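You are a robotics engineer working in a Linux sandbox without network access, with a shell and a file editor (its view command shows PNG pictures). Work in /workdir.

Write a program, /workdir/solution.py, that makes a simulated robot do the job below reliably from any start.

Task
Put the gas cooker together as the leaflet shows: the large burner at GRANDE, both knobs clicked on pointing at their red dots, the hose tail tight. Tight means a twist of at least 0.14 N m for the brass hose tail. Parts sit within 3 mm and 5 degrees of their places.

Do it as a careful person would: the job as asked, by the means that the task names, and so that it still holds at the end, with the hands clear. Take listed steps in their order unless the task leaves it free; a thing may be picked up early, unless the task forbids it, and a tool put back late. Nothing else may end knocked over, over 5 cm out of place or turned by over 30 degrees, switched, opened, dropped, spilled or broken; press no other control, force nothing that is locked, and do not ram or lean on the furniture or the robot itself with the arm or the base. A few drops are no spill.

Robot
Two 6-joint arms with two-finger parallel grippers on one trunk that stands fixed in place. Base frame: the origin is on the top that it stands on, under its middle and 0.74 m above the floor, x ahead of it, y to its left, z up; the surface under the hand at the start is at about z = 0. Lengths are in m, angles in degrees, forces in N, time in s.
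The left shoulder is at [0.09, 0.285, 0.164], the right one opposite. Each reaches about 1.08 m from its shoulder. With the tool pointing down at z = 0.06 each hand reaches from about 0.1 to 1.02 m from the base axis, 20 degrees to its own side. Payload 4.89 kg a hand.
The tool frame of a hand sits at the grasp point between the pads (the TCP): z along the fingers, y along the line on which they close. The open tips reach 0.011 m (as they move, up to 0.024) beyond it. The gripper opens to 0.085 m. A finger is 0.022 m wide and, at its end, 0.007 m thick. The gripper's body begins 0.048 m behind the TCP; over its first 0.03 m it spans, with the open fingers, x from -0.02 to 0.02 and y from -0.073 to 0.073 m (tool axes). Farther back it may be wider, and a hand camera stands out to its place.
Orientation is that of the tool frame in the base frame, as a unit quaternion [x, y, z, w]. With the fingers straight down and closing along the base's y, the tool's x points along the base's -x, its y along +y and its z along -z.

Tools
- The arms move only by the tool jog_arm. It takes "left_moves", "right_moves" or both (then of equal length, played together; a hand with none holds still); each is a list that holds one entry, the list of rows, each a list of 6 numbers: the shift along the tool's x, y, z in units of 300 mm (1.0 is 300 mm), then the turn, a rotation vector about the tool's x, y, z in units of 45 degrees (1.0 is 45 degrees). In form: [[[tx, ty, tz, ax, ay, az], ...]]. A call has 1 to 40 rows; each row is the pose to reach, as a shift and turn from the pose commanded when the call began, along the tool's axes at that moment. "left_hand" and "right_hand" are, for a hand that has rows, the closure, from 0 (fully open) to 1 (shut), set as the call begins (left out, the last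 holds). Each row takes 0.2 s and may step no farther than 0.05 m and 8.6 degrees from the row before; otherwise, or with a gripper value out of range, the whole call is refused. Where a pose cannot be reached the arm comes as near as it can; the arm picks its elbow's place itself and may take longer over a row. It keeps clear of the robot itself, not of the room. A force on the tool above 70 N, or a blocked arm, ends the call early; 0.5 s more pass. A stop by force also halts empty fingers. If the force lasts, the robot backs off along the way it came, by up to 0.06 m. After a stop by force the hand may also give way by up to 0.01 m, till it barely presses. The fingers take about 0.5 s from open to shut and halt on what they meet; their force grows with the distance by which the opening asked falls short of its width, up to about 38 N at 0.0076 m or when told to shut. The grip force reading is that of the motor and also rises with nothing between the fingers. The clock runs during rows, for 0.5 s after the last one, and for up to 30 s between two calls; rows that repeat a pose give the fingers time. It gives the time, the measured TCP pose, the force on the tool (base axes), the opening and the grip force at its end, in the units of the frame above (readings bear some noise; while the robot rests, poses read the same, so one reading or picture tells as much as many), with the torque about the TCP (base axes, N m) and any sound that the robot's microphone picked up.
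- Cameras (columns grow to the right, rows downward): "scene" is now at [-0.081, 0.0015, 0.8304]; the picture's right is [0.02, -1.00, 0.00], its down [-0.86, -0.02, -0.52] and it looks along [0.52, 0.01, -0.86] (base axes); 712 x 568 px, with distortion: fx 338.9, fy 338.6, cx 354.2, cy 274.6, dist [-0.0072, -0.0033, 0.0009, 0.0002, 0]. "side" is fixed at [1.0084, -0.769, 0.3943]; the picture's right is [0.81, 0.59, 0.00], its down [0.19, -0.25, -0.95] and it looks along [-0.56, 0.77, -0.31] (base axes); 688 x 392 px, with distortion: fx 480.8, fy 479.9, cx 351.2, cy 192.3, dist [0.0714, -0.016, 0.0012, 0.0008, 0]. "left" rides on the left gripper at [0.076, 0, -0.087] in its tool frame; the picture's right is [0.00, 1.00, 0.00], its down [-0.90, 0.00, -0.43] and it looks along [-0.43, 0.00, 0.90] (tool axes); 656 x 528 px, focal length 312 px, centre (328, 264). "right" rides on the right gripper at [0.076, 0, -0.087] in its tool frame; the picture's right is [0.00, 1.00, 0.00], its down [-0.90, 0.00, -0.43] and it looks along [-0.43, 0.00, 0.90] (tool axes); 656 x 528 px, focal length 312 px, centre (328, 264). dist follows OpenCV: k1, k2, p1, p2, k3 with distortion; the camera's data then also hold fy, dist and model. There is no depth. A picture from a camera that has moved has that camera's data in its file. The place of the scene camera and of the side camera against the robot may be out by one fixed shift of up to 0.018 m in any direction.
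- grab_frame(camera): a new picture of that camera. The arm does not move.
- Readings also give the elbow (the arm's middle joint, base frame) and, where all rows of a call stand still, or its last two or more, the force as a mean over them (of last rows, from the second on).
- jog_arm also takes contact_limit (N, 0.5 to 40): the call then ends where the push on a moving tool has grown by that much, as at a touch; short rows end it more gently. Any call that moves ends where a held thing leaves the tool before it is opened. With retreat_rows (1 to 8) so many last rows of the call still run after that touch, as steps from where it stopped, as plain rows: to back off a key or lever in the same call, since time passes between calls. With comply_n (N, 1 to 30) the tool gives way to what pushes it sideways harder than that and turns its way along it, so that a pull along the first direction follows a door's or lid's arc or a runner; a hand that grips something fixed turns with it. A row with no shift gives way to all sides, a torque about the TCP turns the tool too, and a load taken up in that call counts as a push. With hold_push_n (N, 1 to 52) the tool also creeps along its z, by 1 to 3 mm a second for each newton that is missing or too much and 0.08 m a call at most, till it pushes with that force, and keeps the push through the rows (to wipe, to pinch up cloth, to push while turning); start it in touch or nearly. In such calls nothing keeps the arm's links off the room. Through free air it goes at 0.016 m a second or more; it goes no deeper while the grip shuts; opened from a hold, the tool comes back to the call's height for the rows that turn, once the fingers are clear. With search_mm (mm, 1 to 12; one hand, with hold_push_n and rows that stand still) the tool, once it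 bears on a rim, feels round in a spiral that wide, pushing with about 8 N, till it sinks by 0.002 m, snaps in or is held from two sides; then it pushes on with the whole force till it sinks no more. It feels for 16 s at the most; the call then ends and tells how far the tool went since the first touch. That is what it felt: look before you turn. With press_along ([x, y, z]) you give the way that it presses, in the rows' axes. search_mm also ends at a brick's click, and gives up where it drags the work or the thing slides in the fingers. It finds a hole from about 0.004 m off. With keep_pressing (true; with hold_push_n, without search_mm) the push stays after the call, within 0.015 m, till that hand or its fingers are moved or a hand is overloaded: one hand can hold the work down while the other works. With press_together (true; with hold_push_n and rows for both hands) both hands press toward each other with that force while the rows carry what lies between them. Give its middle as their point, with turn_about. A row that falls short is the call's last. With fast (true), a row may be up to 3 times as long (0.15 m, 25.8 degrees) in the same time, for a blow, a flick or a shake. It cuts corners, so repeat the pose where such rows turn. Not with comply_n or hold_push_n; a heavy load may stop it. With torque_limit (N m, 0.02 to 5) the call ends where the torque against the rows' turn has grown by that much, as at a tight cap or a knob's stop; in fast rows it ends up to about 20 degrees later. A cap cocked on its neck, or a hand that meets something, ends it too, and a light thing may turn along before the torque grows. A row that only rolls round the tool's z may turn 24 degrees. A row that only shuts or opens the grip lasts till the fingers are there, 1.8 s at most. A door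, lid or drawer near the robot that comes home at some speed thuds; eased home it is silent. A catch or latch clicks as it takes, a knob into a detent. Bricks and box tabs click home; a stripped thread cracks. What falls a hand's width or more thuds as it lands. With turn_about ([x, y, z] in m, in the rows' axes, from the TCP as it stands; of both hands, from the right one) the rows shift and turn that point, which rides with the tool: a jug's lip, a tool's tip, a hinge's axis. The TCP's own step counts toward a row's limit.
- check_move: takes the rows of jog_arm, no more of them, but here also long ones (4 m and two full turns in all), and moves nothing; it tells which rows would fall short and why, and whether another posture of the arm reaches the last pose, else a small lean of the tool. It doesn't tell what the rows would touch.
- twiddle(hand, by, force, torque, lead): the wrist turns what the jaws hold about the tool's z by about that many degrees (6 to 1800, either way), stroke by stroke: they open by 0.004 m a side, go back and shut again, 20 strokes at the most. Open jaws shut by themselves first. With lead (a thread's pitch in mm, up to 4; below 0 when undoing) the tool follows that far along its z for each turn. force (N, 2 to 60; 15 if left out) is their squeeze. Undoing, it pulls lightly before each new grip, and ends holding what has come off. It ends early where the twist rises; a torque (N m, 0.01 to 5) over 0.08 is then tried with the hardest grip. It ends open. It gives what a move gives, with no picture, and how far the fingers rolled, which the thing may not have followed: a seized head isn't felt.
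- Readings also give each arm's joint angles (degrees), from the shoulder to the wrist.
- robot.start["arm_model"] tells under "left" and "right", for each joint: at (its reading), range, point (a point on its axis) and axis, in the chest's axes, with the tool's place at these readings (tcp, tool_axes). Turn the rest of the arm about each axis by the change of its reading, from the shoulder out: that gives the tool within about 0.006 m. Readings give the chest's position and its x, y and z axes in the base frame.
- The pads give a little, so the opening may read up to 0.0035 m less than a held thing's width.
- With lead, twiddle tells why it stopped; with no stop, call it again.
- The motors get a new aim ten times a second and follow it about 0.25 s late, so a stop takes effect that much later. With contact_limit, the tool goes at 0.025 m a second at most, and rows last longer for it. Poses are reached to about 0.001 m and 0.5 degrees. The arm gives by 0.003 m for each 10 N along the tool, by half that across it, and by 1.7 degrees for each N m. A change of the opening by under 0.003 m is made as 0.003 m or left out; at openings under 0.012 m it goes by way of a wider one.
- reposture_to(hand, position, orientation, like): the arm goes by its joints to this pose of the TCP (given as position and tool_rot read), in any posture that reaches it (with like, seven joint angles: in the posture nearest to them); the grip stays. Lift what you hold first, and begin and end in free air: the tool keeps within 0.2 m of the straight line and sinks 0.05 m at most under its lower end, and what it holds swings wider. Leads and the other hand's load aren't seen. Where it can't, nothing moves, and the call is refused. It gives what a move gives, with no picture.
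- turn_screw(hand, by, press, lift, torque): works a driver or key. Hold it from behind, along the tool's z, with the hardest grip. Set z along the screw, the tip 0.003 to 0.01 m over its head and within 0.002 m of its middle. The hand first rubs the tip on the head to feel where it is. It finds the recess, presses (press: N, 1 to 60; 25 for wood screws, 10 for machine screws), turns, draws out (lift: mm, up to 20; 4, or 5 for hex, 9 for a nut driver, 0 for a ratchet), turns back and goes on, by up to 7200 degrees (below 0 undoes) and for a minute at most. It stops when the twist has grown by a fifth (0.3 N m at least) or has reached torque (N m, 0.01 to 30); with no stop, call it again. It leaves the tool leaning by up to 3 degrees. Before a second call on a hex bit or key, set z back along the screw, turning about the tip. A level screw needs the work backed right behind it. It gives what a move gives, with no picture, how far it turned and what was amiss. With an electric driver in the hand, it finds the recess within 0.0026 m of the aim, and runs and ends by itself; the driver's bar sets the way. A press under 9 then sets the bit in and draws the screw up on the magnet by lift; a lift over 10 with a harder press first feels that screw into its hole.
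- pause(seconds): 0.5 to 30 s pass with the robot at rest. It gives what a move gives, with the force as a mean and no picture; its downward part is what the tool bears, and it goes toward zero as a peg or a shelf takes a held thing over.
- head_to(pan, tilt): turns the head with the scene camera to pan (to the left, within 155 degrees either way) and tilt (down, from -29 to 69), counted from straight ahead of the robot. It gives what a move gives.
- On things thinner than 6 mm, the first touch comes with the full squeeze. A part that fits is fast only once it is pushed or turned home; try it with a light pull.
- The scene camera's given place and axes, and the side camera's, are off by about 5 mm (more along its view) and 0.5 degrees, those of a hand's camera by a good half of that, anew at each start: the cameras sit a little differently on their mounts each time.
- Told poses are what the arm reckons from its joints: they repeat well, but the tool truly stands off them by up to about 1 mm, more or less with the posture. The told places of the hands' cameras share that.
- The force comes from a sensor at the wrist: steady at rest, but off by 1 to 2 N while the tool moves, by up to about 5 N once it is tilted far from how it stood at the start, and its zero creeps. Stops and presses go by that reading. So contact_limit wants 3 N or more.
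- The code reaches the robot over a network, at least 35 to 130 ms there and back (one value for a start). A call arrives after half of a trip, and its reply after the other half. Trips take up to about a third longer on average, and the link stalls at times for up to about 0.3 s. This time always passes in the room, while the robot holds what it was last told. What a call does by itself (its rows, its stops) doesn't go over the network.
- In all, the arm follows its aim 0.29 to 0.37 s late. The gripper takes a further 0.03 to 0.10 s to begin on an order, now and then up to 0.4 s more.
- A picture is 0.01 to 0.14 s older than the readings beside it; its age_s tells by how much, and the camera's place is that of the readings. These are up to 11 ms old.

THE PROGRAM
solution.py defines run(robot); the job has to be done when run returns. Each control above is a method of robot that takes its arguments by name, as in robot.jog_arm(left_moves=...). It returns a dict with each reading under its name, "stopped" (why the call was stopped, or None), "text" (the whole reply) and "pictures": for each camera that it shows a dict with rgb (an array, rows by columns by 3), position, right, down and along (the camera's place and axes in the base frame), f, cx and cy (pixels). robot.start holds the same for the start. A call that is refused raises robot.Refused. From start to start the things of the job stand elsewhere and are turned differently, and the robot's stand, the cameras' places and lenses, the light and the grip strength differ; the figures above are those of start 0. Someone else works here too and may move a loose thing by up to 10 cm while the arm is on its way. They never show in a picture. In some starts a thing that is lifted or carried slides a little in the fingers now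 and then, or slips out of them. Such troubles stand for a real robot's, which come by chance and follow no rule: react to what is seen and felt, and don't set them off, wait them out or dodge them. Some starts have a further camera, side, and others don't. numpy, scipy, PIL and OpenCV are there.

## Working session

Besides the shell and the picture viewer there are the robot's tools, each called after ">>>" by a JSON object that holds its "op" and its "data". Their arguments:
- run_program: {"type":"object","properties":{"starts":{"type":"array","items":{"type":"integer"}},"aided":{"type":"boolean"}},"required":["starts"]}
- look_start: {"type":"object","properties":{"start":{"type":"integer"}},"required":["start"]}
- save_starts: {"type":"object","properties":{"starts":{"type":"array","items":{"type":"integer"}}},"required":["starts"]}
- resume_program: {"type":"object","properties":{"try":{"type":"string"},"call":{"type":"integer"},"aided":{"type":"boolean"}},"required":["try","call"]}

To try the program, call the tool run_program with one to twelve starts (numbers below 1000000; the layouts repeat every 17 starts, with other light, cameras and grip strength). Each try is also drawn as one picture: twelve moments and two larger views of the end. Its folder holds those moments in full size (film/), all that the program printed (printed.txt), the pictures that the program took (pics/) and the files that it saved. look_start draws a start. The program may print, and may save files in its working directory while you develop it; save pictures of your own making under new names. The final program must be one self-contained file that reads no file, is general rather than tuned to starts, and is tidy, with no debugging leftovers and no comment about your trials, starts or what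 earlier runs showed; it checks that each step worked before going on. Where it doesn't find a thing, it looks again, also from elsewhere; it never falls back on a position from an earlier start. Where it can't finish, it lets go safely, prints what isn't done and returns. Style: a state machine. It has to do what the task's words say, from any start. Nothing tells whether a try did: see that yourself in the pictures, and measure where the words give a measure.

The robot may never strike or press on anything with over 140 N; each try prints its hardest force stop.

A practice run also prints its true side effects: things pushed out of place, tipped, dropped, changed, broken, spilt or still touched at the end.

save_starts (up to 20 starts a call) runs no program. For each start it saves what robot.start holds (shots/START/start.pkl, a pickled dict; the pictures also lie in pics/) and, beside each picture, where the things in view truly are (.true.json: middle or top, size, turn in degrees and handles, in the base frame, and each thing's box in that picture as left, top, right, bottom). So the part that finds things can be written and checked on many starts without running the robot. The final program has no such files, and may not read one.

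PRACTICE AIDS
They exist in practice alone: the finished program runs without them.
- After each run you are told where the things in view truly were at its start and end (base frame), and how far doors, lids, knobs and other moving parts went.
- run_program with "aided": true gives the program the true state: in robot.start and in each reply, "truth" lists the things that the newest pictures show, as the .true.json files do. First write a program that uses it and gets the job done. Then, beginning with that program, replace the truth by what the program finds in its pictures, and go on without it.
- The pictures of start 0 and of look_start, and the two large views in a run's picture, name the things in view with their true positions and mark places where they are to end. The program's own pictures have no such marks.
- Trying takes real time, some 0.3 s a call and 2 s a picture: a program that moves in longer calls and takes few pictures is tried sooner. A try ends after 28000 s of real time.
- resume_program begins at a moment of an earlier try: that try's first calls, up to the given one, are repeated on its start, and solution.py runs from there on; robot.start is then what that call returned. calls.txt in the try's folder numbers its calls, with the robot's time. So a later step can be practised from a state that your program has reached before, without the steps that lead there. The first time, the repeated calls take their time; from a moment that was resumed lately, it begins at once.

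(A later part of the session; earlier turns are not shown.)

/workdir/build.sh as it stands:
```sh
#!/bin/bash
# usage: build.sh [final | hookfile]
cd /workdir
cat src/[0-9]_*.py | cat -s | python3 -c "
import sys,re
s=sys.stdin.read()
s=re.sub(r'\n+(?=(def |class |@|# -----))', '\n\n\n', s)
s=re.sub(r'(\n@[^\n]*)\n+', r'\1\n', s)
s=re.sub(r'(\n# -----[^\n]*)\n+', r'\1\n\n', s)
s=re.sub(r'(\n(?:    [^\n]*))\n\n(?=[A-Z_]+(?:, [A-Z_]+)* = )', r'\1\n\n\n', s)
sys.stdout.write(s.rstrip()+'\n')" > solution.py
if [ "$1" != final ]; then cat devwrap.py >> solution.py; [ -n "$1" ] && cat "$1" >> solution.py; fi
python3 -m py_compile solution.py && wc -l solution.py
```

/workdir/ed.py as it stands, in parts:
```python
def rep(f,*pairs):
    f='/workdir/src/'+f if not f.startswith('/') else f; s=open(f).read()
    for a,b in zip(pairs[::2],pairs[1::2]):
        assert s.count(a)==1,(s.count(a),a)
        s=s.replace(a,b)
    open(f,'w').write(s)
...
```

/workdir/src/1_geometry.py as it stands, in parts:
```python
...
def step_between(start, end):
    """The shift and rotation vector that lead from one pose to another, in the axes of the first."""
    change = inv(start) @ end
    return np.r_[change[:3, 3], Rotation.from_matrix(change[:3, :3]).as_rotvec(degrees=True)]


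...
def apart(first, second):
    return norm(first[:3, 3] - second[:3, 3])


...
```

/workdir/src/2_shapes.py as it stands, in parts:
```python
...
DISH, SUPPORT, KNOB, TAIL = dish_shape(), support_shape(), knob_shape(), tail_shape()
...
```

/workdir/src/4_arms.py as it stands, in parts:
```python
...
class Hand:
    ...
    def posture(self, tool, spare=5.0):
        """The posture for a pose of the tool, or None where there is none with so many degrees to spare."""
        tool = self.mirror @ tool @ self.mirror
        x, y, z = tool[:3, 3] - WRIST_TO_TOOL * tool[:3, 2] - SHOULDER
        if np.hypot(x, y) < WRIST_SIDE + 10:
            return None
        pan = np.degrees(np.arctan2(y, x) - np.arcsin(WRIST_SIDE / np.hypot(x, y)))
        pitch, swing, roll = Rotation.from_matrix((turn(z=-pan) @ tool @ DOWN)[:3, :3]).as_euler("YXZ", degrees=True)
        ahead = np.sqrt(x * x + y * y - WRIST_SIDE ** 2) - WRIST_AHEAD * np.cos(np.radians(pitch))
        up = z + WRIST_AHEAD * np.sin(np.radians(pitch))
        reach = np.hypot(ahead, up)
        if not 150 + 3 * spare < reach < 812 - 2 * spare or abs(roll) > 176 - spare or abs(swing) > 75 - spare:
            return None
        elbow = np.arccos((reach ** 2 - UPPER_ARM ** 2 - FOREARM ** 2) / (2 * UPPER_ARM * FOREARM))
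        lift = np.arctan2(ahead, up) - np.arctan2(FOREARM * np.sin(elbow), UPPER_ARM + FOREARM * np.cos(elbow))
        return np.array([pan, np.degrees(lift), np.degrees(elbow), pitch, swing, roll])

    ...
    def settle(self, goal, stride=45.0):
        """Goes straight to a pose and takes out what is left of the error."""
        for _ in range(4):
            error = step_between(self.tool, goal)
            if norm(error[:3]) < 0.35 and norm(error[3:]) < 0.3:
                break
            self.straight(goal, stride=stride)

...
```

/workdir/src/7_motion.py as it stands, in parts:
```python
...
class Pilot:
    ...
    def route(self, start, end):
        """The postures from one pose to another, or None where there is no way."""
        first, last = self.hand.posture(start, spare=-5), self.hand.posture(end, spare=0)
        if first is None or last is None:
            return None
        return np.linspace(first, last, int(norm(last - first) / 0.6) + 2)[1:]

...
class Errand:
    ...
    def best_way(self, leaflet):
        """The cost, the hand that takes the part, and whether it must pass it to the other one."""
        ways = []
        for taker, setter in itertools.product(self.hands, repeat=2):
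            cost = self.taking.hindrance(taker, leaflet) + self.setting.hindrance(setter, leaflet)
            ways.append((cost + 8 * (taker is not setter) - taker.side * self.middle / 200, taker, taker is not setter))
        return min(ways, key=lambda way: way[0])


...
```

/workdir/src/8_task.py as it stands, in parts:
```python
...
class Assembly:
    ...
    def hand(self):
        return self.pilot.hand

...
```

```bash
cd /workdir && cat runs/011_start1/printed.txt | head -20; head -150 runs/011_start1/log.txt | cut -c1-210
```

```text
solution.py:589: RuntimeWarning: invalid value encountered in arccos
  elbow = np.arccos((reach ** 2 - UPPER_ARM ** 2 - FOREARM ** 2) / (2 * UPPER_ARM * FOREARM))
Traceback (most recent call last):
  File "solution.py", line 1540, in run
    try: a.run()
         ~~~~~^^
  File "solution.py", line 1182, in run
    state = getattr(self, state.name.lower())()
  File "solution.py", line 1527, in g
    try: r=f(self)
           ~^^^^^^
  File "solution.py", line 1355, in carry
    pilot.travel(shift(aside * goal[0, 0], aside * goal[1, 0], part.entry + 26) @ goal)
    ~~~~~~~~~~~~^^^^^^^^^^^^^^^^^^^^^^^^^^^^^^^^^^^^^^^^^^^^^^^^^^^^^^^^^^^^^^^^^^^^^^^
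  File "solution.py", line 1008, in travel
    postures = self.route(top, over)
SURVEY  cpu 0
   #1 t4 jog l n12 {'left_hand': 0.0} [244.7 249.6 490.9] F [0.2, -0.1, 0.2] Tz 0.0 w 85.1 pan 10.5 j7 10.5 
   #2 t5 jog r n3 {'right_hand': 0.0} [507.8 -30.7 416.1] F [0.2, -0.6, 0.3] Tz -0.04 w 85.1 pan 26.0 j7 25.6 
   #3 t6 jog r n1  [508.  -30.6 415.9] F [0.1, -0.6, 0.2] Tz -0.03 w 85.1 pan 25.9 j7 25.5 
   #4 look 0
     fit cooker 0.65 v1 (513.1,-45.0,0.0) y89.5 t0.0 moved [ 3.  -1.1  0.  -0.   0.  -0.1]
     fit  0.98 v1 (269.9,-18.7,-0.0) y-2.5 t0.0 moved [ 2.1 -2.6 -0.  -0.  -0.   0.5]
   #5 t9 jog r n9 {'right_hand': 0.0} [504.4 -82.7 176.7] F [0.5, 0.5, 1.0] Tz 0.0 w 85.1 pan 22.7 j7 -47.4 
   #6 t10 jog r n1  [504.2 -82.6 176.8] F [0.4, 0.4, 0.9] Tz 0.0 w 85.1 pan 22.7 j7 -47.3 
   #7 look 1
   #8 t12 jog r n7 {'right_hand': 0.0} [584.5 -82.6 154. ] F [-0.3, 0.5, 0.4] Tz -0.03 w 85.1 pan 20.3 j7 0.3 
   #9 t13 jog r n1  [584.6 -82.6 153.9] F [-0.5, 0.6, 0.4] Tz -0.04 w 85.1 pan 20.3 j7 0.3 
   #10 look 2
   #11 t16 jog r n10 {'right_hand': 0.0} [ 584.4 -116.7  247.8] F [1.0, -0.8, -0.6] Tz -0.02 w 85.1 pan 9.4 j7 51.8 
   #12 t17 jog r n1  [ 584.4 -116.7  247.8] F [1.3, -0.7, -0.7] Tz -0.01 w 85.1 pan 9.4 j7 51.7 
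   #13 look 3
   #14 t19 jog r n6 {'right_hand': 0.0} [ 490.8 -136.2  154.7] F [-0.1, 1.1, 0.8] Tz 0.0 w 85.1 pan 24.9 j7 95.5 
   #15 t20 jog r n1  [ 490.  -136.3  154.8] F [0.0, 1.0, 0.6] Tz -0.01 w 85.1 pan 24.9 j7 95.5 
   #16 look 4
   #17 t23 jog r n10 {'right_hand': 0.0} [ 468.9 -121.7  175.7] F [0.2, 0.2, 0.1] Tz -0.02 w 85.1 pan 18.7 j7 158.8 
   #18 t24 jog r n1  [ 469.  -121.7  175.7] F [0.1, 0.0, -0.1] Tz -0.02 w 85.1 pan 18.7 j7 158.7 
   #19 look 5
     fit  0.98 v1 (273.4,-17.8,-0.0) y-2.5 t0.0 moved [-0.5 -1.8 -0.  -0.  -0.   0.5]
   #20 t30 jog r n18 {'right_hand': 0.0} [ 243.1 -249.9  489.7] F [0.6, 0.0, 0.3] Tz -0.02 w 85.1 pan 10.8 j7 11.0 
   #21 t32 jog l n9 {'left_hand': 0.0} [507.3  30.2 414.8] F [-0.7, 0.5, 0.3] Tz 0.03 w 85.1 pan 26.0 j7 25.6 
   #22 t33 jog l n1  [507.3  30.4 414.9] F [-0.5, 0.4, 0.2] Tz 0.02 w 85.1 pan 26.0 j7 25.5 
   #23 look 6
     fit cooker 0.66 v1 (515.2,-46.3,-0.0) y89.2 t0.0 moved [ 1.7  4.8 -0.   0.   0.  -0.4]
     fit  0.99 v1 (271.9,-18.4,-0.0) y-2.8 t0.0 moved [-2.  -2.5 -0.   0.  -0.   0.2]
   #24 t37 jog l n10 {'left_hand': 0.0} [508.6  -8.2 176.5] F [0.1, -0.3, 0.4] Tz 0.01 w 85.1 pan 30.7 j7 -39.4 
   #25 t38 jog l n1  [509.   -8.  176.7] F [0.3, -0.1, 0.4] Tz 0.0 w 85.1 pan 30.7 j7 -39.4 
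   #26 look 7
   #27 t40 jog l n7 {'left_hand': 0.0} [587.4  -9.8 153.5] F [-0.1, 0.3, 0.1] Tz -0.01 w 85.1 pan 28.5 j7 8.4 
   #28 t41 jog l n1  [587.3 -10.  153.5] F [0.1, 0.2, -0.3] Tz -0.01 w 85.1 pan 28.5 j7 8.4 
   #29 look 8
   #30 t44 jog l n10 {'left_hand': 0.0} [586.7  25.6 248.3] F [0.6, 0.7, -0.2] Tz -0.01 w 85.1 pan 17.2 j7 60.2 
   #31 t45 jog l n1  [586.7  25.8 247.9] F [0.8, 0.3, -0.2] Tz -0.03 w 85.1 pan 17.2 j7 60.1 
   #32 look 9
   #33 t47 jog l n6 {'left_hand': 0.0} [493.5  46.  154.3] F [-0.8, -0.3, 0.0] Tz -0.02 w 85.1 pan 33.1 j7 103.6 
   #34 t48 jog l n1  [493.6  45.9 154.2] F [-0.4, -0.3, -0.1] Tz -0.01 w 85.1 pan 33.1 j7 103.6 
   #35 look 10
   #36 t51 jog l n10 {'left_hand': 0.0} [471.3  31.4 176.2] F [0.6, 0.4, -0.7] Tz -0.02 w 85.1 pan 28.7 j7 168.9 
   #37 t52 jog l n1  [471.3  31.3 176.2] F [0.6, 0.4, -0.7] Tz -0.03 w 85.1 pan 28.7 j7 168.9 
   #38 look 11
     fit  0.99 v1 (274.0,-17.8,-0.0) y-2.6 t0.0 moved [ 0.  -1.8 -0.   0.  -0.   0.4]
   #39 t56 jog l n11 {'left_hand': 0.0} [529.8 389.9 299.1] F [0.6, -0.2, -0.7] Tz -0.02 w 85.1 pan -17.0 j7 42.6 
   #40 t57 jog l n1  [529.8 389.7 299. ] F [0.5, -0.6, -0.7] Tz -0.02 w 85.1 pan -16.9 j7 42.7 
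   #41 look 12
     fit  0.69 v1 (493.5,281.5,-0.0) y1.5 t0.0 moved [ 1.5 -6.5 -0.   0.   0.   1.5]
   #42 t62 jog l n9 {'left_hand': 0.0} [243.9 251.7 491.5] F [0.5, 0.4, -0.3] Tz -0.01 w 85.1 pan 9.8 j7 9.6 
   #43 t64 jog l n1  [245.7 249.5 490.2] F [-0.2, 0.0, -0.2] Tz 0.0 w 85.1 pan 10.3 j7 10.2 
   #44 t66 jog r n10 {'right_hand': 0.0} [ 558.5 -338.2  299.5] F [0.1, -0.2, 0.1] Tz 0.0 w 85.1 pan -5.6 j7 -5.7 
   #45 t67 jog r n1  [ 558.3 -338.1  299.5] F [0.0, -0.1, 0.3] Tz 0.0 w 85.1 pan -5.6 j7 -5.7 
   #46 look 13
     fit  0.71 v1 (486.2,-360.4,-0.0) y0.1 t0.0 moved [ 0.2 -0.4 -0.   0.  -0.   0.1]
   #47 t72 jog r n5 {'right_hand': 0.0} [ 360.4 -311.2  300.2] F [0.4, 0.3, 0.4] Tz 0.01 w 85.1 pan -0.3 j7 -29.8 
   #48 t73 jog r n1  [ 360.8 -311.2  300.1] F [0.6, 0.0, 0.3] Tz 0.01 w 85.1 pan -0.3 j7 -29.7 
   #49 look 14
   #50 t75 jog r n6 {'right_hand': 0.0} [ 243.6 -249.6  489.6] F [0.5, -0.2, -0.2] Tz -0.02 w 85.1 pan 10.8 j7 10.7 
   #51 t77 jog l n6 {'left_hand': 0.0} [368.7 340.7 300.6] F [-0.1, -0.1, 0.2] Tz 0.0 w 85.1 pan -9.0 j7 -8.9 
   #52 t78 jog l n1  [368.5 341.  300.7] F [0.2, 0.0, -0.1] Tz 0.01 w 85.1 pan -9.0 j7 -8.9 
   #53 look 15
    (0.0,0.0,0.0) y0.0 t0.0
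    (517.2,-44.7,-0.0) y89.4 t0.0
    (274.0,-17.8,-0.0) y-2.6 t0.0
    (486.2,-360.4,-0.0) y0.1 t0.0
    (493.5,281.5,-0.0) y1.5 t0.0
   the large burner's drip dish (541.2,-385.5,3.8) y0.0 t0.9
   the small burner's drip dish (564.7,325.5,3.2) y-0.0 t0.7
   the small burner head (511.1,181.4,3.5) y0.0 t4.6
   the large burner head (525.5,-284.7,4.2) y0.0 t1.9
   the large flame ring (443.0,-285.1,1.5) y0.0 t0.1
   the small flame ring (453.0,207.8,1.9) y0.0 t1.3
   the small burner cap (351.1,207.6,3.3) y-0.0 t0.7
   the large burner cap (251.8,-293.0,1.0) y0.0 t0.3
   the large burner's pan support (405.1,-404.7,2.9) y0.0 t0.1
   the small burner's pan support (412.3,325.9,2.9) y1.4 t0.1
   the large burner's knob (605.4,-280.1,3.0) y73.2 t1.3
   the small burner's knob (615.4,206.6,3.3) y111.0 t0.4
   the hose tail (636.4,264.9,3.1) y0.0 t0.3
  mount [-0.5, 3.07, 0.76, -0.03, 0.08, 0.12] [255.  240.7 206.1]
  mount [1.97, -0.18, -1.29, -0.29, -0.04, -0.19] [254.6 245.  221.1]
NEXT  cpu 11
   #54 t81 jog l n6 {'left_hand': 0.0} [244.7 250.1 489.6] F [-0.1, 0.4, -0.5] Tz -0.01 w 85.1 pan 10.3 j7 10.4 
FIND the large burner's drip dish cpu 11
   #55 t84 jog r n13 {'right_hand': 0.0} [ 569.6 -334.9  113.9] F [0.2, 0.6, 0.9] Tz 0.01 w 85.1 pan -1.0 j7 -60.6 
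   #56 t85 jog r n1  [ 569.7 -335.2  114. ] F [0.3, 0.7, 0.7] Tz 0.01 w 85.1 pan -1.1 j7 -60.6 
   #57 look 16
     fit  0.91 v1 (541.2,-385.3,3.8) y-0.0 t2.0 moved [ 0.   0.2  0.  -0.6 -0.9  0. ]
APPROACH the large burner's drip dish cpu 11
     grip cost 1.2 own 0.0 lean 0 yaw -0 open 20 cpu 0.2
   #58 t88 jog r n8 {'right_hand': 0.76} [ 540.6 -334.4   77.7] F [0.1, -0.1, 0.5] Tz -0.01 w 20.1 pan -5.3 j7 -5.3 
   #59 look 17
     fit  0.80 v1 (541.1,-385.4,3.8) y0.0 t0.3 moved [-0.1 -0.2 -0.   1.   1.4  0. ]
     fit  0.86 v2 (541.2,-385.4,3.7) y0.0 t0.4 moved [ 0.1  0.  -0.1 -0.2 -0.   0. ]
     grip cost 2.5 own 0.0 lean 0 yaw 0 open 20 cpu 0.1
TAKE the large burner's drip dish cpu 12
   #60 t90 jog r n1 {'right_hand': 0.76} [ 540.6 -335.8   72.7] F [0.5, 0.1, 0.6] Tz -0.01 w 20.1 pan -5.7 j7 -5.7 
   #61 t90 jog r n1  [ 540.6 -335.9   72.7] F [0.1, 0.2, 0.4] Tz 0.0 w 20.1 pan -5.9 j7 -6.0 
   #62 t92 jog r n1  [ 541.3 -334.6   73.3] F [-0.5, 0.2, 0.5] Tz -0.01 w 20.1 pan -5.8 j7 -5.8 
   #63 t92 jog r n1  [ 541.4 -335.8   73.1] F [0.2, 0.2, 0.1] Tz -0.01 w 20.1 pan -5.9 j7 -6.0 
   #64 t93 jog r n1  [ 540.6 -334.9   72.4] F [0.5, 0.2, 0.1] Tz -0.01 w 20.1 pan -5.8 j7 -5.9 
   #65 t96 jog r n9 {'contact_limit': 5} [ 541.1 -335.3   33.2] F [-0.1, 0.3, 0.5] Tz 0.0 w 20.1 pan -5.8 j7 -5.9 
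   #66 t98 jog r n3 {'right_hand': 1.0} [ 541.1 -335.2   33.2] F [0.2, 0.0, 0.5] Tz 0.01 w 4.2 pan -5.9 j7 -5.9 
   #67 t99 jog r n3  [ 540.9 -335.2   53.3] F [-0.1, 0.1, -1.1] Tz -0.01 w 4.2 pan -5.9 j7 -5.9 
CARRY the large burner's drip dish cpu 12
   #68 t100 jog r n2  [ 540.9 -335.4  109.9] F [0.0, 0.2, -0.8] Tz -0.03 w 4.2 pan -5.9 j7 -5.9 
   #69 t102 jog r n7  [465.6 -89.1 128.7] F [0.5, -0.1, -0.7] Tz -0.02 w 4.2 pan 24.5 j7 -4.9 
SET the large burner's drip dish cpu 12
   #70 look 18
     fit  0.60 v1 (490.5,-132.4,99.7) y29.4 t0.5 moved [ 0.4  0.2  0.1  0.3 -0.3 -0. ]
     fit cooker 0.41 v1 (515.5,-45.0,-0.0) y89.4 t0.0 moved [-0.3  1.7  0.  -0.   0.   0.1]
   #71 t104 jog r n3  [463.2 -89.1 107.7] F [0.6, -0.2, -0.2] Tz 0.0 w 4.2 pan 24.5 j7 -4.9 
   #72 t105 jog r n1  [464.4 -89.6 106.6] F [0.2, -0.1, -0.2] Tz -0.01 w 4.2 pan 24.4 j7 -5.0 
   #73 t106 jog r n1  [464.6 -89.8 107.3] F [0.5, 0.1, -0.2] Tz -0.01 w 4.2 pan 24.6 j7 -4.8 
   #74 t107 jog r n1  [463.3 -89.7 107.3] F [0.4, -0.2, -0.5] Tz -0.01 w 4.2 pan 24.4 j7 -5.0 
   #75 t109 jog r n6 {'contact_limit': 5} [463.9 -88.8  95. ] F [0.9, 0.3, 0.9] Tz 0.05 w 4.2 pan 24.6 j7 -5.0 ["stopped in row 6 (right hand): the force on the tool changed by as much as was asked; the command
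  misfit [ 0.8 -0.2  0.2  0. ]
RELEASE the large burner's drip dish cpu 13
   #76 t111 jog r n3 {'right_hand': 0.83} [463.9 -88.8  94.9] F [0.2, -0.1, 0.5] Tz 0.01 w 14.1 pan 24.6 j7 -5.0 
   #77 t113 jog r n6  [463.6 -88.8 139.8] F [0.2, 0.1, -0.2] Tz -0.02 w 14.1 pan 24.6 j7 -5.0 
CHECK the large burner's drip dish cpu 13
   #78 t115 jog r n3 {'right_hand': 0.0} [463.7 -88.8 139.8] F [0.2, 0.5, -0.3] Tz -0.02 w 84.7 pan 24.6 j7 -5.0 
   #79 look 19
     fit cooker 0.60 v1 (516.6,-44.2,0.0) y89.5 t0.0 moved [ 0.9 -1.1  0.  -0.   0.   0.1]
     fit  0.72 v1 (489.1,-132.0,65.7) y29.5 t0.2 moved [ 0.4 -0.2 -0.1 -0.2 -0.   0. ]
  misfit [ 0.7 -0.3  0.2  0. ]
NEXT the large burner's drip dish cpu 13
   #80 t118 jog r n11 {'right_hand': 0.0} [ 244.6 -249.   490.5] F [0.3, 0.0, 0.1] Tz -0.01 w 84.7 pan 10.8 j7 11.1 
FIND the small burner's drip dish cpu 13
   #81 t122 jog l n14 {'left_hand': 0.0} [614.7 355.2 114.7] F [0.3, 0.1, -0.2] Tz -0.01 w 85.1 pan -9.0 j7 20.6 
   #82 t123 jog l n1  [614.6 355.2 114.7] F [0.2, 0.5, -0.3] Tz 0.0 w 85.1 pan -9.0 j7 20.6 
   #83 look 20
     fit  0.79 v1 (564.2,325.8,3.5) y-0.0 t1.1 moved [ 0.5  0.2  0.2 -0.6 -0.3 -0. ]
APPROACH the small burner's drip dish cpu 13
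     grip cost 0.6 own 0.0 lean 0 yaw 30 open 20 cpu 0.3
   #84 t125 jog l n2 {'left_hand': 0.76} [539.  369.3  77.8] F [-0.1, 0.0, 0.0] Tz -0.02 w 20.5 pan -10.3 j7 19.6 
   #85 look 21
     fit  0.77 v1 (564.0,325.6,3.3) y-0.0 t0.2 moved [-0.2 -0.1 -0.1  0.4  0.9  0. ]
     fit  0.78 v2 (564.2,325.6,3.1) y0.0 t0.3 moved [ 0.2  0.  -0.2 -0.1 -0.2  0. ]
     grip cost 1.0 own 0.0 lean 0 yaw 30 open 20 cpu 0.1
TAKE the small burner's drip dish cpu 14
   #86 t126 jog l n1 {'left_hand': 0.76} [538.9 369.1  72.1] F [0.2, 0.1, 0.6] Tz 0.0 w 20.5 pan -10.2 j7 20.2 
   #87 t127 jog l n1  [538.9 369.1  72.1] F [0.6, 0.5, 0.1] Tz 0.0 w 20.5 pan -10.2 j7 19.7 
   #88 t128 jog l n1  [539.7 368.3  72.3] F [0.4, 0.3, -0.2] Tz 0.0 w 20.5 pan -10.1 j7 19.8 
   #89 t129 jog l n1  [538.4 368.3  72. ] F [0.0, 0.2, -0.2] Tz 0.0 w 20.5 pan -9.9 j7 20.0 
   #90 t130 jog l n1  [539.5 369.3  72.2] F [-0.3, -0.1, 0.4] Tz 0.0 w 20.5 pan -10.2 j7 19.7 
   #91 t133 jog l n9 {'contact_limit': 5} [538.8 369.   32.8] F [-0.1, 0.0, 0.4] Tz 0.01 w 20.5 pan -10.2 j7 20.2 
   #92 t134 jog l n3 {'left_hand': 1.0} [538.7 369.   32.8] F [-0.3, 0.3, 0.6] Tz 0.01 w 4.6 pan -10.2 j7 20.3 
   #93 t136 jog l n3  [538.6 368.7  52.2] F [-0.4, 0.3, -1.0] Tz -0.02 w 4.6 pan -10.2 j7 20.3 
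```

View /workdir/runs/011_start1/film.png

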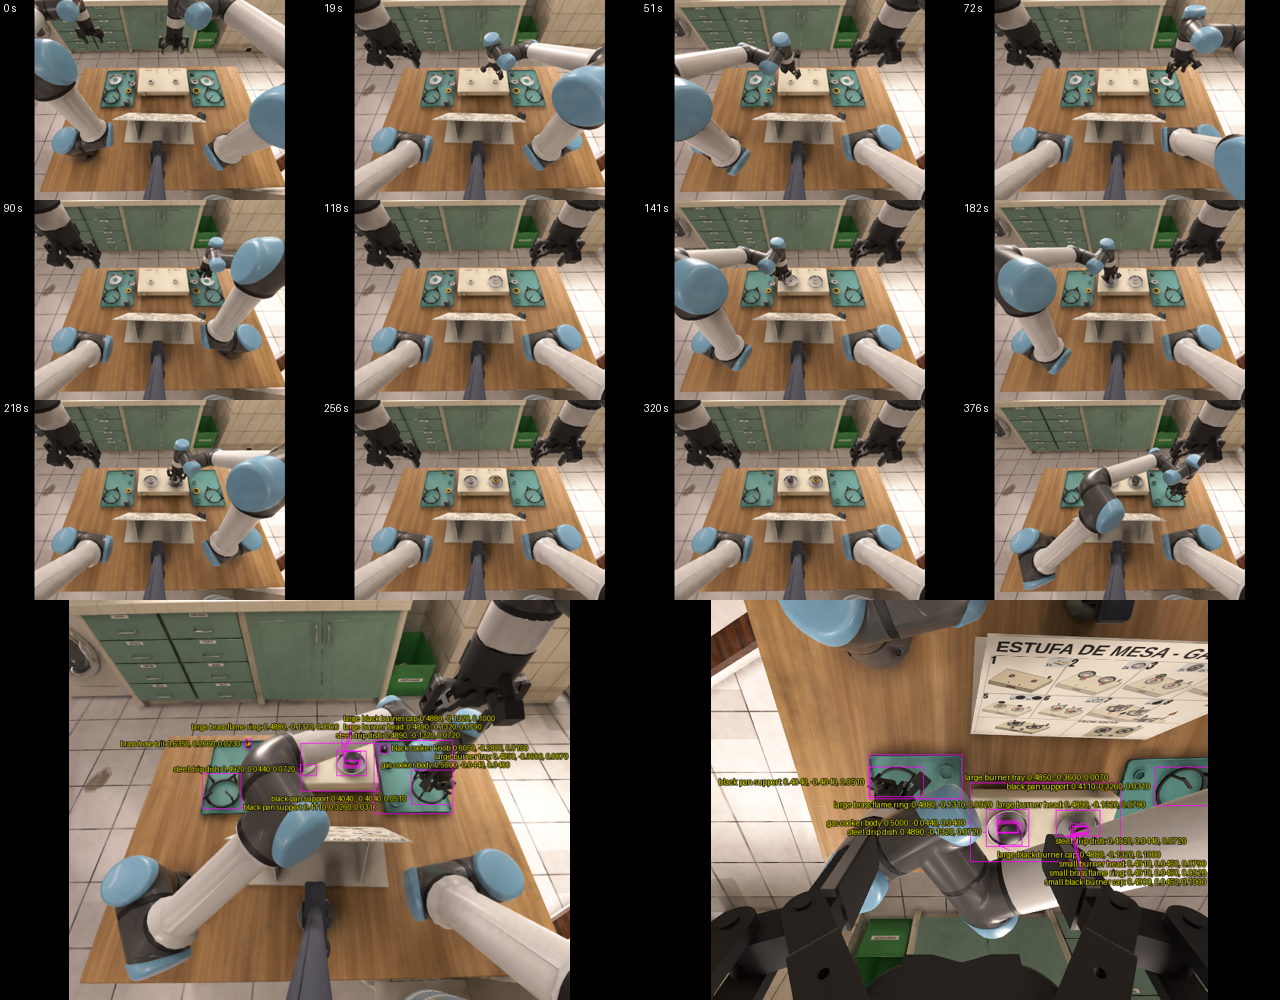

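```bash
cd /workdir && tail -n +150 runs/011_start1/log.txt | grep -v "^   #" | cut -c1-170; tail -32 runs/011_start1/log.txt | cut -c1-200
```

```text
CARRY the small burner's drip dish cpu 14
SET the small burner's drip dish cpu 14
     fit  0.73 v1 (491.0,44.0,99.8) y-30.7 t0.5 moved [ 0.5 -0.   1.3  0.3 -0.1 -0. ]
     fit cooker 0.57 v1 (517.2,-44.6,0.0) y89.4 t0.0 moved [-0.5 -0.6  0.  -0.   0.  -0.2]
  misfit [0.5 0.8 0.1 0. ]
RELEASE the small burner's drip dish cpu 15
CHECK the small burner's drip dish cpu 15
     fit cooker 0.74 v1 (517.0,-45.0,-0.0) y89.3 t0.0 moved [-0.3  0.2 -0.  -0.   0.  -0. ]
     fit  0.75 v1 (492.4,43.5,65.7) y-31.1 t0.2 moved [-0.1  0.2 -1.1  0.1 -0.3  0. ]
  misfit [ 0.5 -0.3  0.2  0. ]
NEXT the small burner's drip dish cpu 15
FIND the small burner head cpu 15
     fit  0.87 v1 (510.8,181.5,4.1) y0.0 t4.9 moved [-0.3 -0.   0.6 -0.3 -0.1 -0. ]
APPROACH the small burner head cpu 15
     grip cost 1.2 own 0.6 lean 8 yaw 75 open 56 cpu 0.2
     fit  0.69 v1 (510.8,181.0,4.3) y-0.0 t6.5 moved [ 0.  -0.4  0.2 -1.6  0.1  0. ]
     fit  0.78 v2 (510.2,180.8,4.9) y0.0 t6.9 moved [-0.6 -0.3  0.5 -0.3  1.4  0.1]
     grip cost 1.6 own 0.0 lean 0 yaw 75 open 56 cpu 0.1
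TAKE the small burner head cpu 16
CARRY the small burner head cpu 16
SET the small burner head cpu 16
     fit  0.48 v1 (508.7,59.8,98.8) y-30.7 t1.9 moved [ 1.   1.  -0.9  1.1 -1.3 -0.1]
     fit cooker 0.75 v1 (517.2,-44.9,-0.0) y89.4 t0.0 moved [ 0.1 -0.2 -0.  -0.   0.   0.1]
  misfit [ 0.4 -0.9  1.1  0. ]
RELEASE the small burner head cpu 16
CHECK the small burner head cpu 16
     fit cooker 0.66 v1 (517.1,-44.5,-0.0) y89.4 t0.0 moved [ 0.4  0.1 -0.  -0.  -0.  -0. ]
     fit  0.78 v1 (491.8,43.8,66.3) y-30.1 t0.7 moved [-0.2 -0.1  0.2  0.2  0.5 -0. ]
  misfit [ 0.3 -0.7  0.7  0. ]
NEXT the small burner head cpu 16
FIND the large burner head cpu 17
     fit  0.79 v1 (525.5,-284.5,4.9) y0.0 t2.3 moved [-0.  -0.7  0.7  0.4 -0.  -0. ]
APPROACH the large burner head cpu 17
     grip cost 0.4 own 0.0 lean 0 yaw -45 open 70 cpu 0.2
     fit  0.76 v1 (525.1,-285.2,4.9) y-0.0 t0.4 moved [-0.3 -0.7  0.  -2.1  0.6 -0. ]
     fit  0.77 v2 (525.2,-285.2,4.8) y-0.0 t0.4 moved [ 0.1 -0.  -0.1 -0.  -0.1 -0. ]
     grip cost 1.0 own 0.0 lean 0 yaw -45 open 70 cpu 0.1
TAKE the large burner head cpu 18
CARRY the large burner head cpu 18
SET the large burner head cpu 18
     fit  0.62 v1 (510.3,-138.1,99.2) y29.3 t0.8 moved [-0.6  0.4 -0.3  0.3  0.6  0. ]
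     fit cooker 0.76 v1 (516.4,-44.1,-0.0) y89.5 t0.0 moved [ 0.3  0.7 -0.  -0.  -0.   0.1]
  misfit [0.1 0.1 0.2 0. ]
RELEASE the large burner head cpu 18
CHECK the large burner head cpu 18
     fit cooker 0.75 v1 (516.4,-44.2,-0.0) y89.5 t0.0 moved [-0. -0.  0. -0.  0.  0.]
     fit  0.73 v1 (489.9,-132.3,66.8) y29.3 t0.2 moved [ 0.2 -0.4 -0.3 -0.3 -0.   0. ]
  misfit [ 0.4 -0.2  0.1  0. ]
NEXT the large burner head cpu 18
FIND the large flame ring cpu 18
     fit  0.76 v1 (442.7,-284.9,2.0) y-0.0 t0.6 moved [ 0.7  0.2  0.5  0.3 -0.6  0. ]
APPROACH the large flame ring cpu 19
     grip cost 0.5 own 0.0 lean 0 yaw -60 open 70 cpu 0.1
     fit  0.72 v1 (443.0,-285.3,3.7) y-0.0 t0.5 moved [-0.7 -0.4  1.7 -0.8  0.6  0. ]
     fit  0.73 v2 (442.8,-285.5,3.9) y-0.0 t1.5 moved [-0.2 -0.2  0.2 -0.9  0.4 -0. ]
     grip cost 1.0 own 0.0 lean 0 yaw -60 open 70 cpu 0.1
TAKE the large flame ring cpu 19
CARRY the large flame ring cpu 19
SET the large flame ring cpu 20
     fit  0.65 v1 (509.4,-143.5,115.0) y29.8 t1.9 moved [ 0.8 -1.3 -1.7 -1.3 -1.5  0. ]
     fit cooker 0.69 v1 (516.4,-44.3,-0.0) y89.6 t0.0 moved [-0.1  0.   0.   0.   0.   0.1]
  misfit [ 0.4 -0.8  0.1  0. ]
RELEASE the large flame ring cpu 20
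CHECK the large flame ring cpu 20
     fit cooker 0.59 v1 (516.3,-44.2,-0.0) y89.5 t0.0 moved [ 0.2  0.1  0.  -0.   0.  -0.1]
     fit  0.75 v1 (488.8,-131.5,83.8) y29.8 t0.8 moved [-0.8  0.7  0.6 -0.7 -0.5 -0. ]
  misfit [ 0.9 -0.2  0.8  0. ]
NEXT the large flame ring cpu 20
FIND the small flame ring cpu 20
     fit  0.72 v1 (452.7,208.4,2.4) y-0.0 t2.0 moved [ 0.7 -0.3  0.5  0.7  0.  -0. ]
APPROACH the small flame ring cpu 20
     grip cost 0.5 own 0.0 lean 0 yaw -45 open 56 cpu 0.1
     fit  0.75 v1 (453.3,207.4,2.7) y-0.0 t0.9 moved [ 0.6 -0.   0.2 -1.9 -1.5 -0. ]
     fit  0.76 v2 (452.7,207.2,3.6) y-0.2 t2.4 moved [-0.6 -0.2  0.9 -2.4  1.5 -0.2]
     grip cost 1.3 own 0.0 lean 0 yaw -45 open 56 cpu 0.1
TAKE the small flame ring cpu 21
CARRY the small flame ring cpu 21
SET the small flame ring cpu 21
     fit  0.62 v1 (496.4,22.4,115.6) y-30.2 t2.4 moved [ 0.4 -0.3 -0.7  0.3 -2.4  0.1]
     fit cooker 0.61 v1 (517.1,-44.7,-0.0) y89.3 t0.0 moved [-0.5 -0.8  0.  -0.   0.  -0.2]
  misfit [ 0.2 -0.2  0.2  0. ]
RELEASE the small flame ring cpu 22
CHECK the small flame ring cpu 22
     fit cooker 0.57 v1 (517.0,-44.9,-0.0) y89.3 t0.0 moved [-0.2  0.1  0.  -0.   0.  -0. ]
     fit  0.69 v1 (491.6,44.4,84.1) y-30.2 t0.6 moved [-0.7  0.4  0.3 -0.7 -0.1  0. ]
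  misfit [1.  0.1 0.6 0. ]
NEXT the small flame ring cpu 22
FIND the small burner cap cpu 22
     fit  0.76 v1 (350.9,208.6,5.1) y0.0 t0.7 moved [-0.3 -0.   1.9  0.  -0.  -0. ]
APPROACH the small burner cap cpu 22
     grip cost 0.5 own 0.0 lean 0 yaw 0 open 58 cpu 0.0
     fit  0.63 v1 (350.8,208.5,5.6) y-0.0 t2.0 moved [-1.1 -0.1  0.4  0.2  1.6  0. ]
     fit  0.69 v2 (350.5,208.5,6.0) y-0.0 t2.7 moved [-0.3  0.   0.4 -0.   0.7  0. ]
     grip cost 1.2 own 0.0 lean 0 yaw -0 open 58 cpu 0.0
TAKE the small burner cap cpu 22
CARRY the small burner cap cpu 22
SET the small burner cap cpu 22
     fit  0.51 v1 (515.2,44.3,122.1) y-0.4 t1.0 moved [ 0.9 -0.4 -2.1 -0.8 -0.   0.1]
     fit cooker 0.69 v1 (517.2,-44.4,-0.0) y89.3 t0.0 moved [ 0.4 -0.2  0.  -0.  -0.   0. ]
  misfit [ 1.  -2.   0.1  0. ]
RELEASE the small burner cap cpu 23
CHECK the small burner cap cpu 23
     fit cooker 0.67 v1 (517.2,-44.8,0.0) y89.4 t0.0 moved [-0.4  0.   0.  -0.  -0.   0. ]
     fit  0.73 v1 (490.8,44.7,92.6) y-0.4 t0.2 moved [-0.7  0.1  1.6 -0.1 -0.1  0. ]
  misfit [ 1.7 -0.4  0.2  0. ]
NEXT the small burner cap cpu 23
FIND the large burner cap cpu 23
     fit  0.79 v1 (251.2,-292.6,-0.5) y0.0 t0.2 moved [ 0.5  0.4 -1.6  0.   0.1  0. ]
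APPROACH the large burner cap cpu 23
     grip cost 3.3 own 2.9 lean 8 yaw 0 open 72 cpu 0.1
     fit  0.70 v1 (251.6,-292.5,-0.6) y-0.0 t0.8 moved [-0.6  0.1 -0.1  0.1 -0.6  0. ]
     fit  0.74 v2 (251.4,-292.5,-0.3) y0.0 t0.6 moved [-0.2 -0.   0.3  0.1  0.2  0. ]
     grip cost 4.3 own 0.6 lean 8 yaw 0 open 72 cpu 0.1
TAKE the large burner cap cpu 24
CARRY the large burner cap cpu 24
SET the large burner cap cpu 24
     fit  0.61 v1 (509.0,-120.3,122.5) y29.5 t2.5 moved [ 1.  -0.3 -2.5 -0.3 -2.4 -0. ]
     fit cooker 0.66 v1 (516.4,-44.5,-0.0) y89.5 t0.0 moved [ 0.3  0.8 -0.  -0.  -0.   0.1]
  misfit [ 1.3 -1.2  0.1  0. ]
RELEASE the large burner cap cpu 24
CHECK the large burner cap cpu 24
     fit cooker 0.75 v1 (516.4,-44.4,-0.0) y89.5 t0.0 moved [ 0.1 -0.   0.   0.  -0.   0. ]
     fit  0.73 v1 (488.3,-131.7,92.2) y29.4 t0.9 moved [-0.3 -0.1  0.4  0.6 -0.8  0. ]
  misfit [ 1.3 -0.8  0.9  0. ]
NEXT the large burner cap cpu 25
FIND the large burner's pan support cpu 25
     fit  0.75 v1 (405.6,-405.1,4.1) y-0.0 t0.2 moved [-0.4  0.6  1.1 -0.  -0.2 -0.1]
APPROACH the large burner's pan support cpu 25
     grip cost 0.9 own 0.0 lean 0 yaw -45 open 21 cpu 0.0
     fit  0.75 v1 (405.3,-405.0,4.1) y-0.1 t0.5 moved [-0.3  0.1  0.  -0.3 -0.2 -0. ]
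     fit  0.76 v2 (405.6,-405.1,3.7) y-0.0 t0.2 moved [ 0.3 -0.1 -0.4  0.2  0.1  0. ]
     grip cost 0.9 own 0.0 lean 0 yaw -45 open 21 cpu 0.0
TAKE the large burner's pan support cpu 26
CARRY the large burner's pan support cpu 26
END cpu 26.122005182 []
  final the large burner's drip dish [ 0.7 -0.3  0.2  0. ]
  final the small burner's drip dish [ 0.5 -0.3  0.2  0. ]
  final the small burner head [ 0.6 -0.7  0.7  0. ]
  final the large burner head [ 0.2 -0.2  0.1  0. ]
  final the large flame ring [ 1.2 -0.2  0.8  0. ]
  final the small flame ring [0.7 0.1 0.6 0. ]
  final the small burner cap [ 1.7 -0.4  0.2  0. ]
  final the large burner cap [ 1.3 -0.8  0.9  0. ]
FIND the large burner's pan support cpu 25
   #249 t358 jog l n19 {'left_hand': 0.0} [ 436.5 -354.6  163.8] F [0.5, 1.2, -0.1] Tz -0.01 w 85.1 pan 52.2 j7 112.9 
   #250 t359 jog l n1  [ 434.1 -354.4  160.4] F [0.6, 0.7, -0.1] Tz -0.01 w 85.1 pan 52.3 j7 113.0 
   #251 t360 jog l n1  [ 434.2 -354.5  160.4] F [0.6, 0.5, 0.0] Tz -0.01 w 85.1 pan 52.3 j7 113.0 
   #252 look 48
     fit  0.75 v1 (405.6,-405.1,4.1) y-0.0 t0.2 moved [-0.4  0.6  1.1 -0.  -0.2 -0.1]
APPROACH the large burner's pan support cpu 25
     grip cost 0.9 own 0.0 lean 0 yaw -45 open 21 cpu 0.0
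   #253 t364 jog l n14 {'left_hand': 0.75} [ 376.2 -375.8  117.9] F [0.0, 0.4, 0.2] Tz -0.01 w 20.9 pan 59.3 j7 13.9 
   #254 look 49
     fit  0.75 v1 (405.3,-405.0,4.1) y-0.1 t0.5 moved [-0.3  0.1  0.  -0.3 -0.2 -0. ]
     fit  0.76 v2 (405.6,-405.1,3.7) y-0.0 t0.2 moved [ 0.3 -0.1 -0.4  0.2  0.1  0. ]
     grip cost 0.9 own 0.0 lean 0 yaw -45 open 21 cpu 0.0
TAKE the large burner's pan support cpu 26
   #255 t366 jog l n1 {'left_hand': 0.75} [ 376.  -375.6  110.8] F [0.0, 0.3, -0.1] Tz -0.01 w 20.9 pan 59.3 j7 14.5 
   #256 t367 jog l n1  [ 376.9 -375.8  111.4] F [0.6, 0.4, 0.2] Tz -0.02 w 20.9 pan 59.3 j7 14.0 
   #257 t368 jog l n1  [ 376.8 -375.9  111.4] F [0.2, 0.5, 0.1] Tz -0.01 w 20.9 pan 59.3 j7 14.5 
   #258 t369 jog l n1  [ 375.8 -375.8  111.7] F [0.0, 0.0, 0.5] Tz -0.01 w 20.9 pan 59.5 j7 14.6 
   #259 t370 jog l n1  [ 376.5 -375.9  111.5] F [-0.6, 0.3, -0.1] Tz -0.01 w 20.9 pan 59.3 j7 13.9 
   #260 t373 jog l n9 {'contact_limit': 5} [ 376.7 -376.4   71.9] F [0.4, 0.3, 0.5] Tz 0.0 w 20.9 pan 59.2 j7 14.4 
   #261 t374 jog l n3 {'left_hand': 1.0} [ 376.5 -376.6   71.9] F [0.5, -0.5, 0.0] Tz -0.03 w 4.9 pan 59.3 j7 14.4 
   #262 t376 jog l n3  [ 376.4 -376.4   91.6] F [-0.2, 0.5, -1.9] Tz -0.03 w 4.9 pan 59.3 j7 14.4 
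CARRY the large burner's pan support cpu 26
END cpu 26.122005182 []
  final the large burner's drip dish [ 0.7 -0.3  0.2  0. ]
  final the small burner's drip dish [ 0.5 -0.3  0.2  0. ]
  final the small burner head [ 0.6 -0.7  0.7  0. ]
  final the large burner head [ 0.2 -0.2  0.1  0. ]
  final the large flame ring [ 1.2 -0.2  0.8  0. ]
  final the small flame ring [0.7 0.1 0.6 0. ]
  final the small burner cap [ 1.7 -0.4  0.2  0. ]
  final the large burner cap [ 1.3 -0.8  0.9  0. ]
```

```bash
cd /workdir && cat ed.py dev.py && python3 - <<'E'
from ed import *
rep('src/4_arms.py',
"""        if not 150 + 3 * spare < reach < 812 - 2 * spare or""",
"""        if not 150 + 3 * spare < reach < min(812 - 2 * spare, 816.9) or""")
rep('src/7_motion.py',"""        first, last = self.hand.posture(start, spare=-5), self.hand.posture(end, spare=0)""",
"""        first, last = self.hand.posture(start, spare=-5 if apart(start, self.hand.tool) < 1 else 0), self.hand.posture(end, spare=0)""")
rep('src/7_motion.py',"taker.side * self.middle / 200","taker.side * self.middle / 90")
rep('src/4_arms.py',"""        for _ in range(4):
            error = step_between(self.tool, goal)
            if norm(error[:3]) < 0.35 and norm(error[3:]) < 0.3:""","""        for _ in range(2):
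            error = step_between(self.tool, goal)
            if norm(error[:3]) < 1.0 and norm(error[3:]) < 0.7:""")
E
cat > hook_tail.py <<'E'
def DEVHOOK(a):
    nx=a.next
    def n():
        a.scene.parts=[p for p in a.scene.parts if p.shape in (KNOB,TAIL)]
        return nx()
    a.next=n
E
./build.sh hook_tail.py
```

```text
def rep(f,*pairs):
    f='/workdir/src/'+f if not f.startswith('/') else f; s=open(f).read()
    for a,b in zip(pairs[::2],pairs[1::2]):
        assert s.count(a)==1,(s.count(a),a)
        s=s.replace(a,b)
    open(f,'w').write(s)
def method(f,name,text,indent='    '):
    """replace the def called name (to the next def/class/comment at the same or lower indent)"""
    import re
    f='/workdir/src/'+f; s=open(f).read()
    m=re.search(rf'^{indent}def {name}\(.*?(?=^{indent}(?:def |@|# --)|^(?:def |class |@|# --|[A-Z])|\Z)',s,re.S|re.M); assert m,name
    s=s[:m.start()]+(text.strip('\n')+('\n\n' if indent else '\n\n\n') if text else '')+s[m.end():]
    open(f,'w').write(s)
import glob, pickle, json, time
exec(''.join(open(f).read() for f in sorted(glob.glob('/workdir/src/[0-9]_*.py'))))
from tools import montage
np.set_printoptions(precision=2,suppress=True,linewidth=200)
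def toolpose(r,h):
    T=shift(*np.multiply(r[h+'_position'],1000)); T[:3,:3]=Rotation.from_quat(r[h+'_tool_rot']).as_matrix(); return T
def mkview(s,cams):
    h=s['hand']; return View(s['pic'],cams[h],toolpose(s['read'],h),s['read'][h+'_width']*1000)
def show(T): return f"({T[0,3]:.1f},{T[1,3]:.1f},{T[2,3]:.1f}) yaw {yaw_of(T):.1f} tilt {tilt_of(T):.1f}"
def overlay(v,things,P=None,half=None,size=380,others=(),gamma=0.7,draw=True):
    if P is None: P=carried(things[0].pose,things[0].shape.edges[:,:3].mean(0))
    u=v.pixels(carried(inv(v.pose),np.array(P,float)))
    if half is None: half=np.abs(v.pixels(carried(inv(v.pose)@things[0].pose,things[0].shape.edges[:,:3]))-u).max()*1.15
    sc=size/2/half; M=np.array([[sc,0,(half-u[0])*sc],[0,sc,(half-u[1])*sc]],float)
    im=cv2.warpAffine(np.uint8(255*(v.image[:,:,::-1]/255)**gamma),M,(size,size),flags=cv2.INTER_CUBIC)
    for t in things if draw else ():
        E=carried(t.pose,t.shape.edges[:,:3]); E=E[v.sees(E,t,others)]
        for q in v.pixels(carried(inv(v.pose),E)): cv2.circle(im,tuple(np.round((M@np.r_[q,1])*16).astype(int).tolist()),14,(0,0,255),-1,cv2.LINE_AA,4)
    return im
def truth(k):
    out={}
    for f in glob.glob(f'/workdir/shots/{k%17}/pics/*.true.json'):
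        for t in json.load(open(f))['things']: out[(t['name'],tuple(t['centre']))]=t
    return list(out.values())
1551 solution.pyTraceback (most recent call last):
  File "<stdin>", line 2, in <module>
  File "/workdir/ed.py", line 2, in rep
    f='/workdir/src/'+f if not f.startswith('/') else f; s=open(f).read()
                                                           ~~~~^^^
FileNotFoundError: [Errno 2] No such file or directory: '/workdir/src/src/4_arms.py'
```

>>> {"op": "run_program", "data": {"starts": [1]}}

```text
start 1: the program ran to its end; ended at 424 s after 291 calls; force stops 0; side effects: none; picture: runs/012_start1/film.png
truly, at the start (base frame, m): gas cooker body middle [0.5, -0.044, 0.04], turned 89.0 degrees; steel drip dish middle [0.541, -0.385, 0.01], turned 81.0 degrees; large burner head middle [0.525, -0.285, 0.017], turned 90.0 degrees; large brass flame ring middle [0.443, -0.285, 0.012], turned 90.0 degrees; large black burner cap middle [0.251, -0.292, 0.007], turned 142.0 degrees; black pan support middle [0.405, -0.404, 0.031], turned 90.0 degrees; steel drip dish middle [0.563, 0.326, 0.01], turned 91.0 degrees; small burner head middle [0.51, 0.183, 0.016], turned -101.0 degrees; small brass flame ring middle [0.452, 0.208, 0.012], turned 91.0 degrees; small black burner cap middle [0.35, 0.209, 0.013], turned 75.0 degrees; black pan support middle [0.411, 0.326, 0.031], turned 91.0 degrees; black cooker knob middle [0.605, -0.28, 0.015], turned 70.0 degrees; black cooker knob middle [0.614, 0.207, 0.015], turned 111.0 degrees; brass hose tail middle [0.635, 0.266, 0.023], turned 91.0 degrees; small burner tray middle [0.493, 0.284, 0.007], turned 91.0 degrees; gas cooker leaflet middle [0.177, -0.012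, 0.133], turned 87.0 degrees
truly, at the end (base frame, m): gas cooker body middle [0.5, -0.044, 0.04], turned 89.0 degrees; steel drip dish middle [0.541, -0.385, 0.01], turned 81.0 degrees; large burner head middle [0.525, -0.285, 0.017], turned 90.0 degrees; large brass flame ring middle [0.443, -0.285, 0.012], turned 90.0 degrees; large black burner cap middle [0.251, -0.292, 0.007], turned 142.0 degrees; black pan support middle [0.405, -0.404, 0.031], turned 90.0 degrees; steel drip dish middle [0.563, 0.326, 0.01], turned 91.0 degrees; small burner head middle [0.51, 0.183, 0.016], turned -101.0 degrees; small brass flame ring middle [0.452, 0.208, 0.012], turned 91.0 degrees; small black burner cap middle [0.35, 0.209, 0.013], turned 75.0 degrees; black pan support middle [0.411, 0.326, 0.031], turned 91.0 degrees; black cooker knob middle [0.598, -0.09, 0.079], turned 89.0 degrees; black cooker knob middle [0.599, 0.0, 0.079], turned 89.0 degrees; brass hose tail middle [0.367, 0.071, 0.01], turned 79.0 degrees
the hose tail: it is not seen in the fingers
the hose tail: it is not where it was seen
the hose tail: it is not where it was seen
the hose tail: it is not where it was seen
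the hose tail: not to be seen: the hose tail
the hose tail: it is not where it was seen
the hose tail: it is not where it was seen
the hose tail: not to be seen: the hose tail
Not done: the hose tail
```

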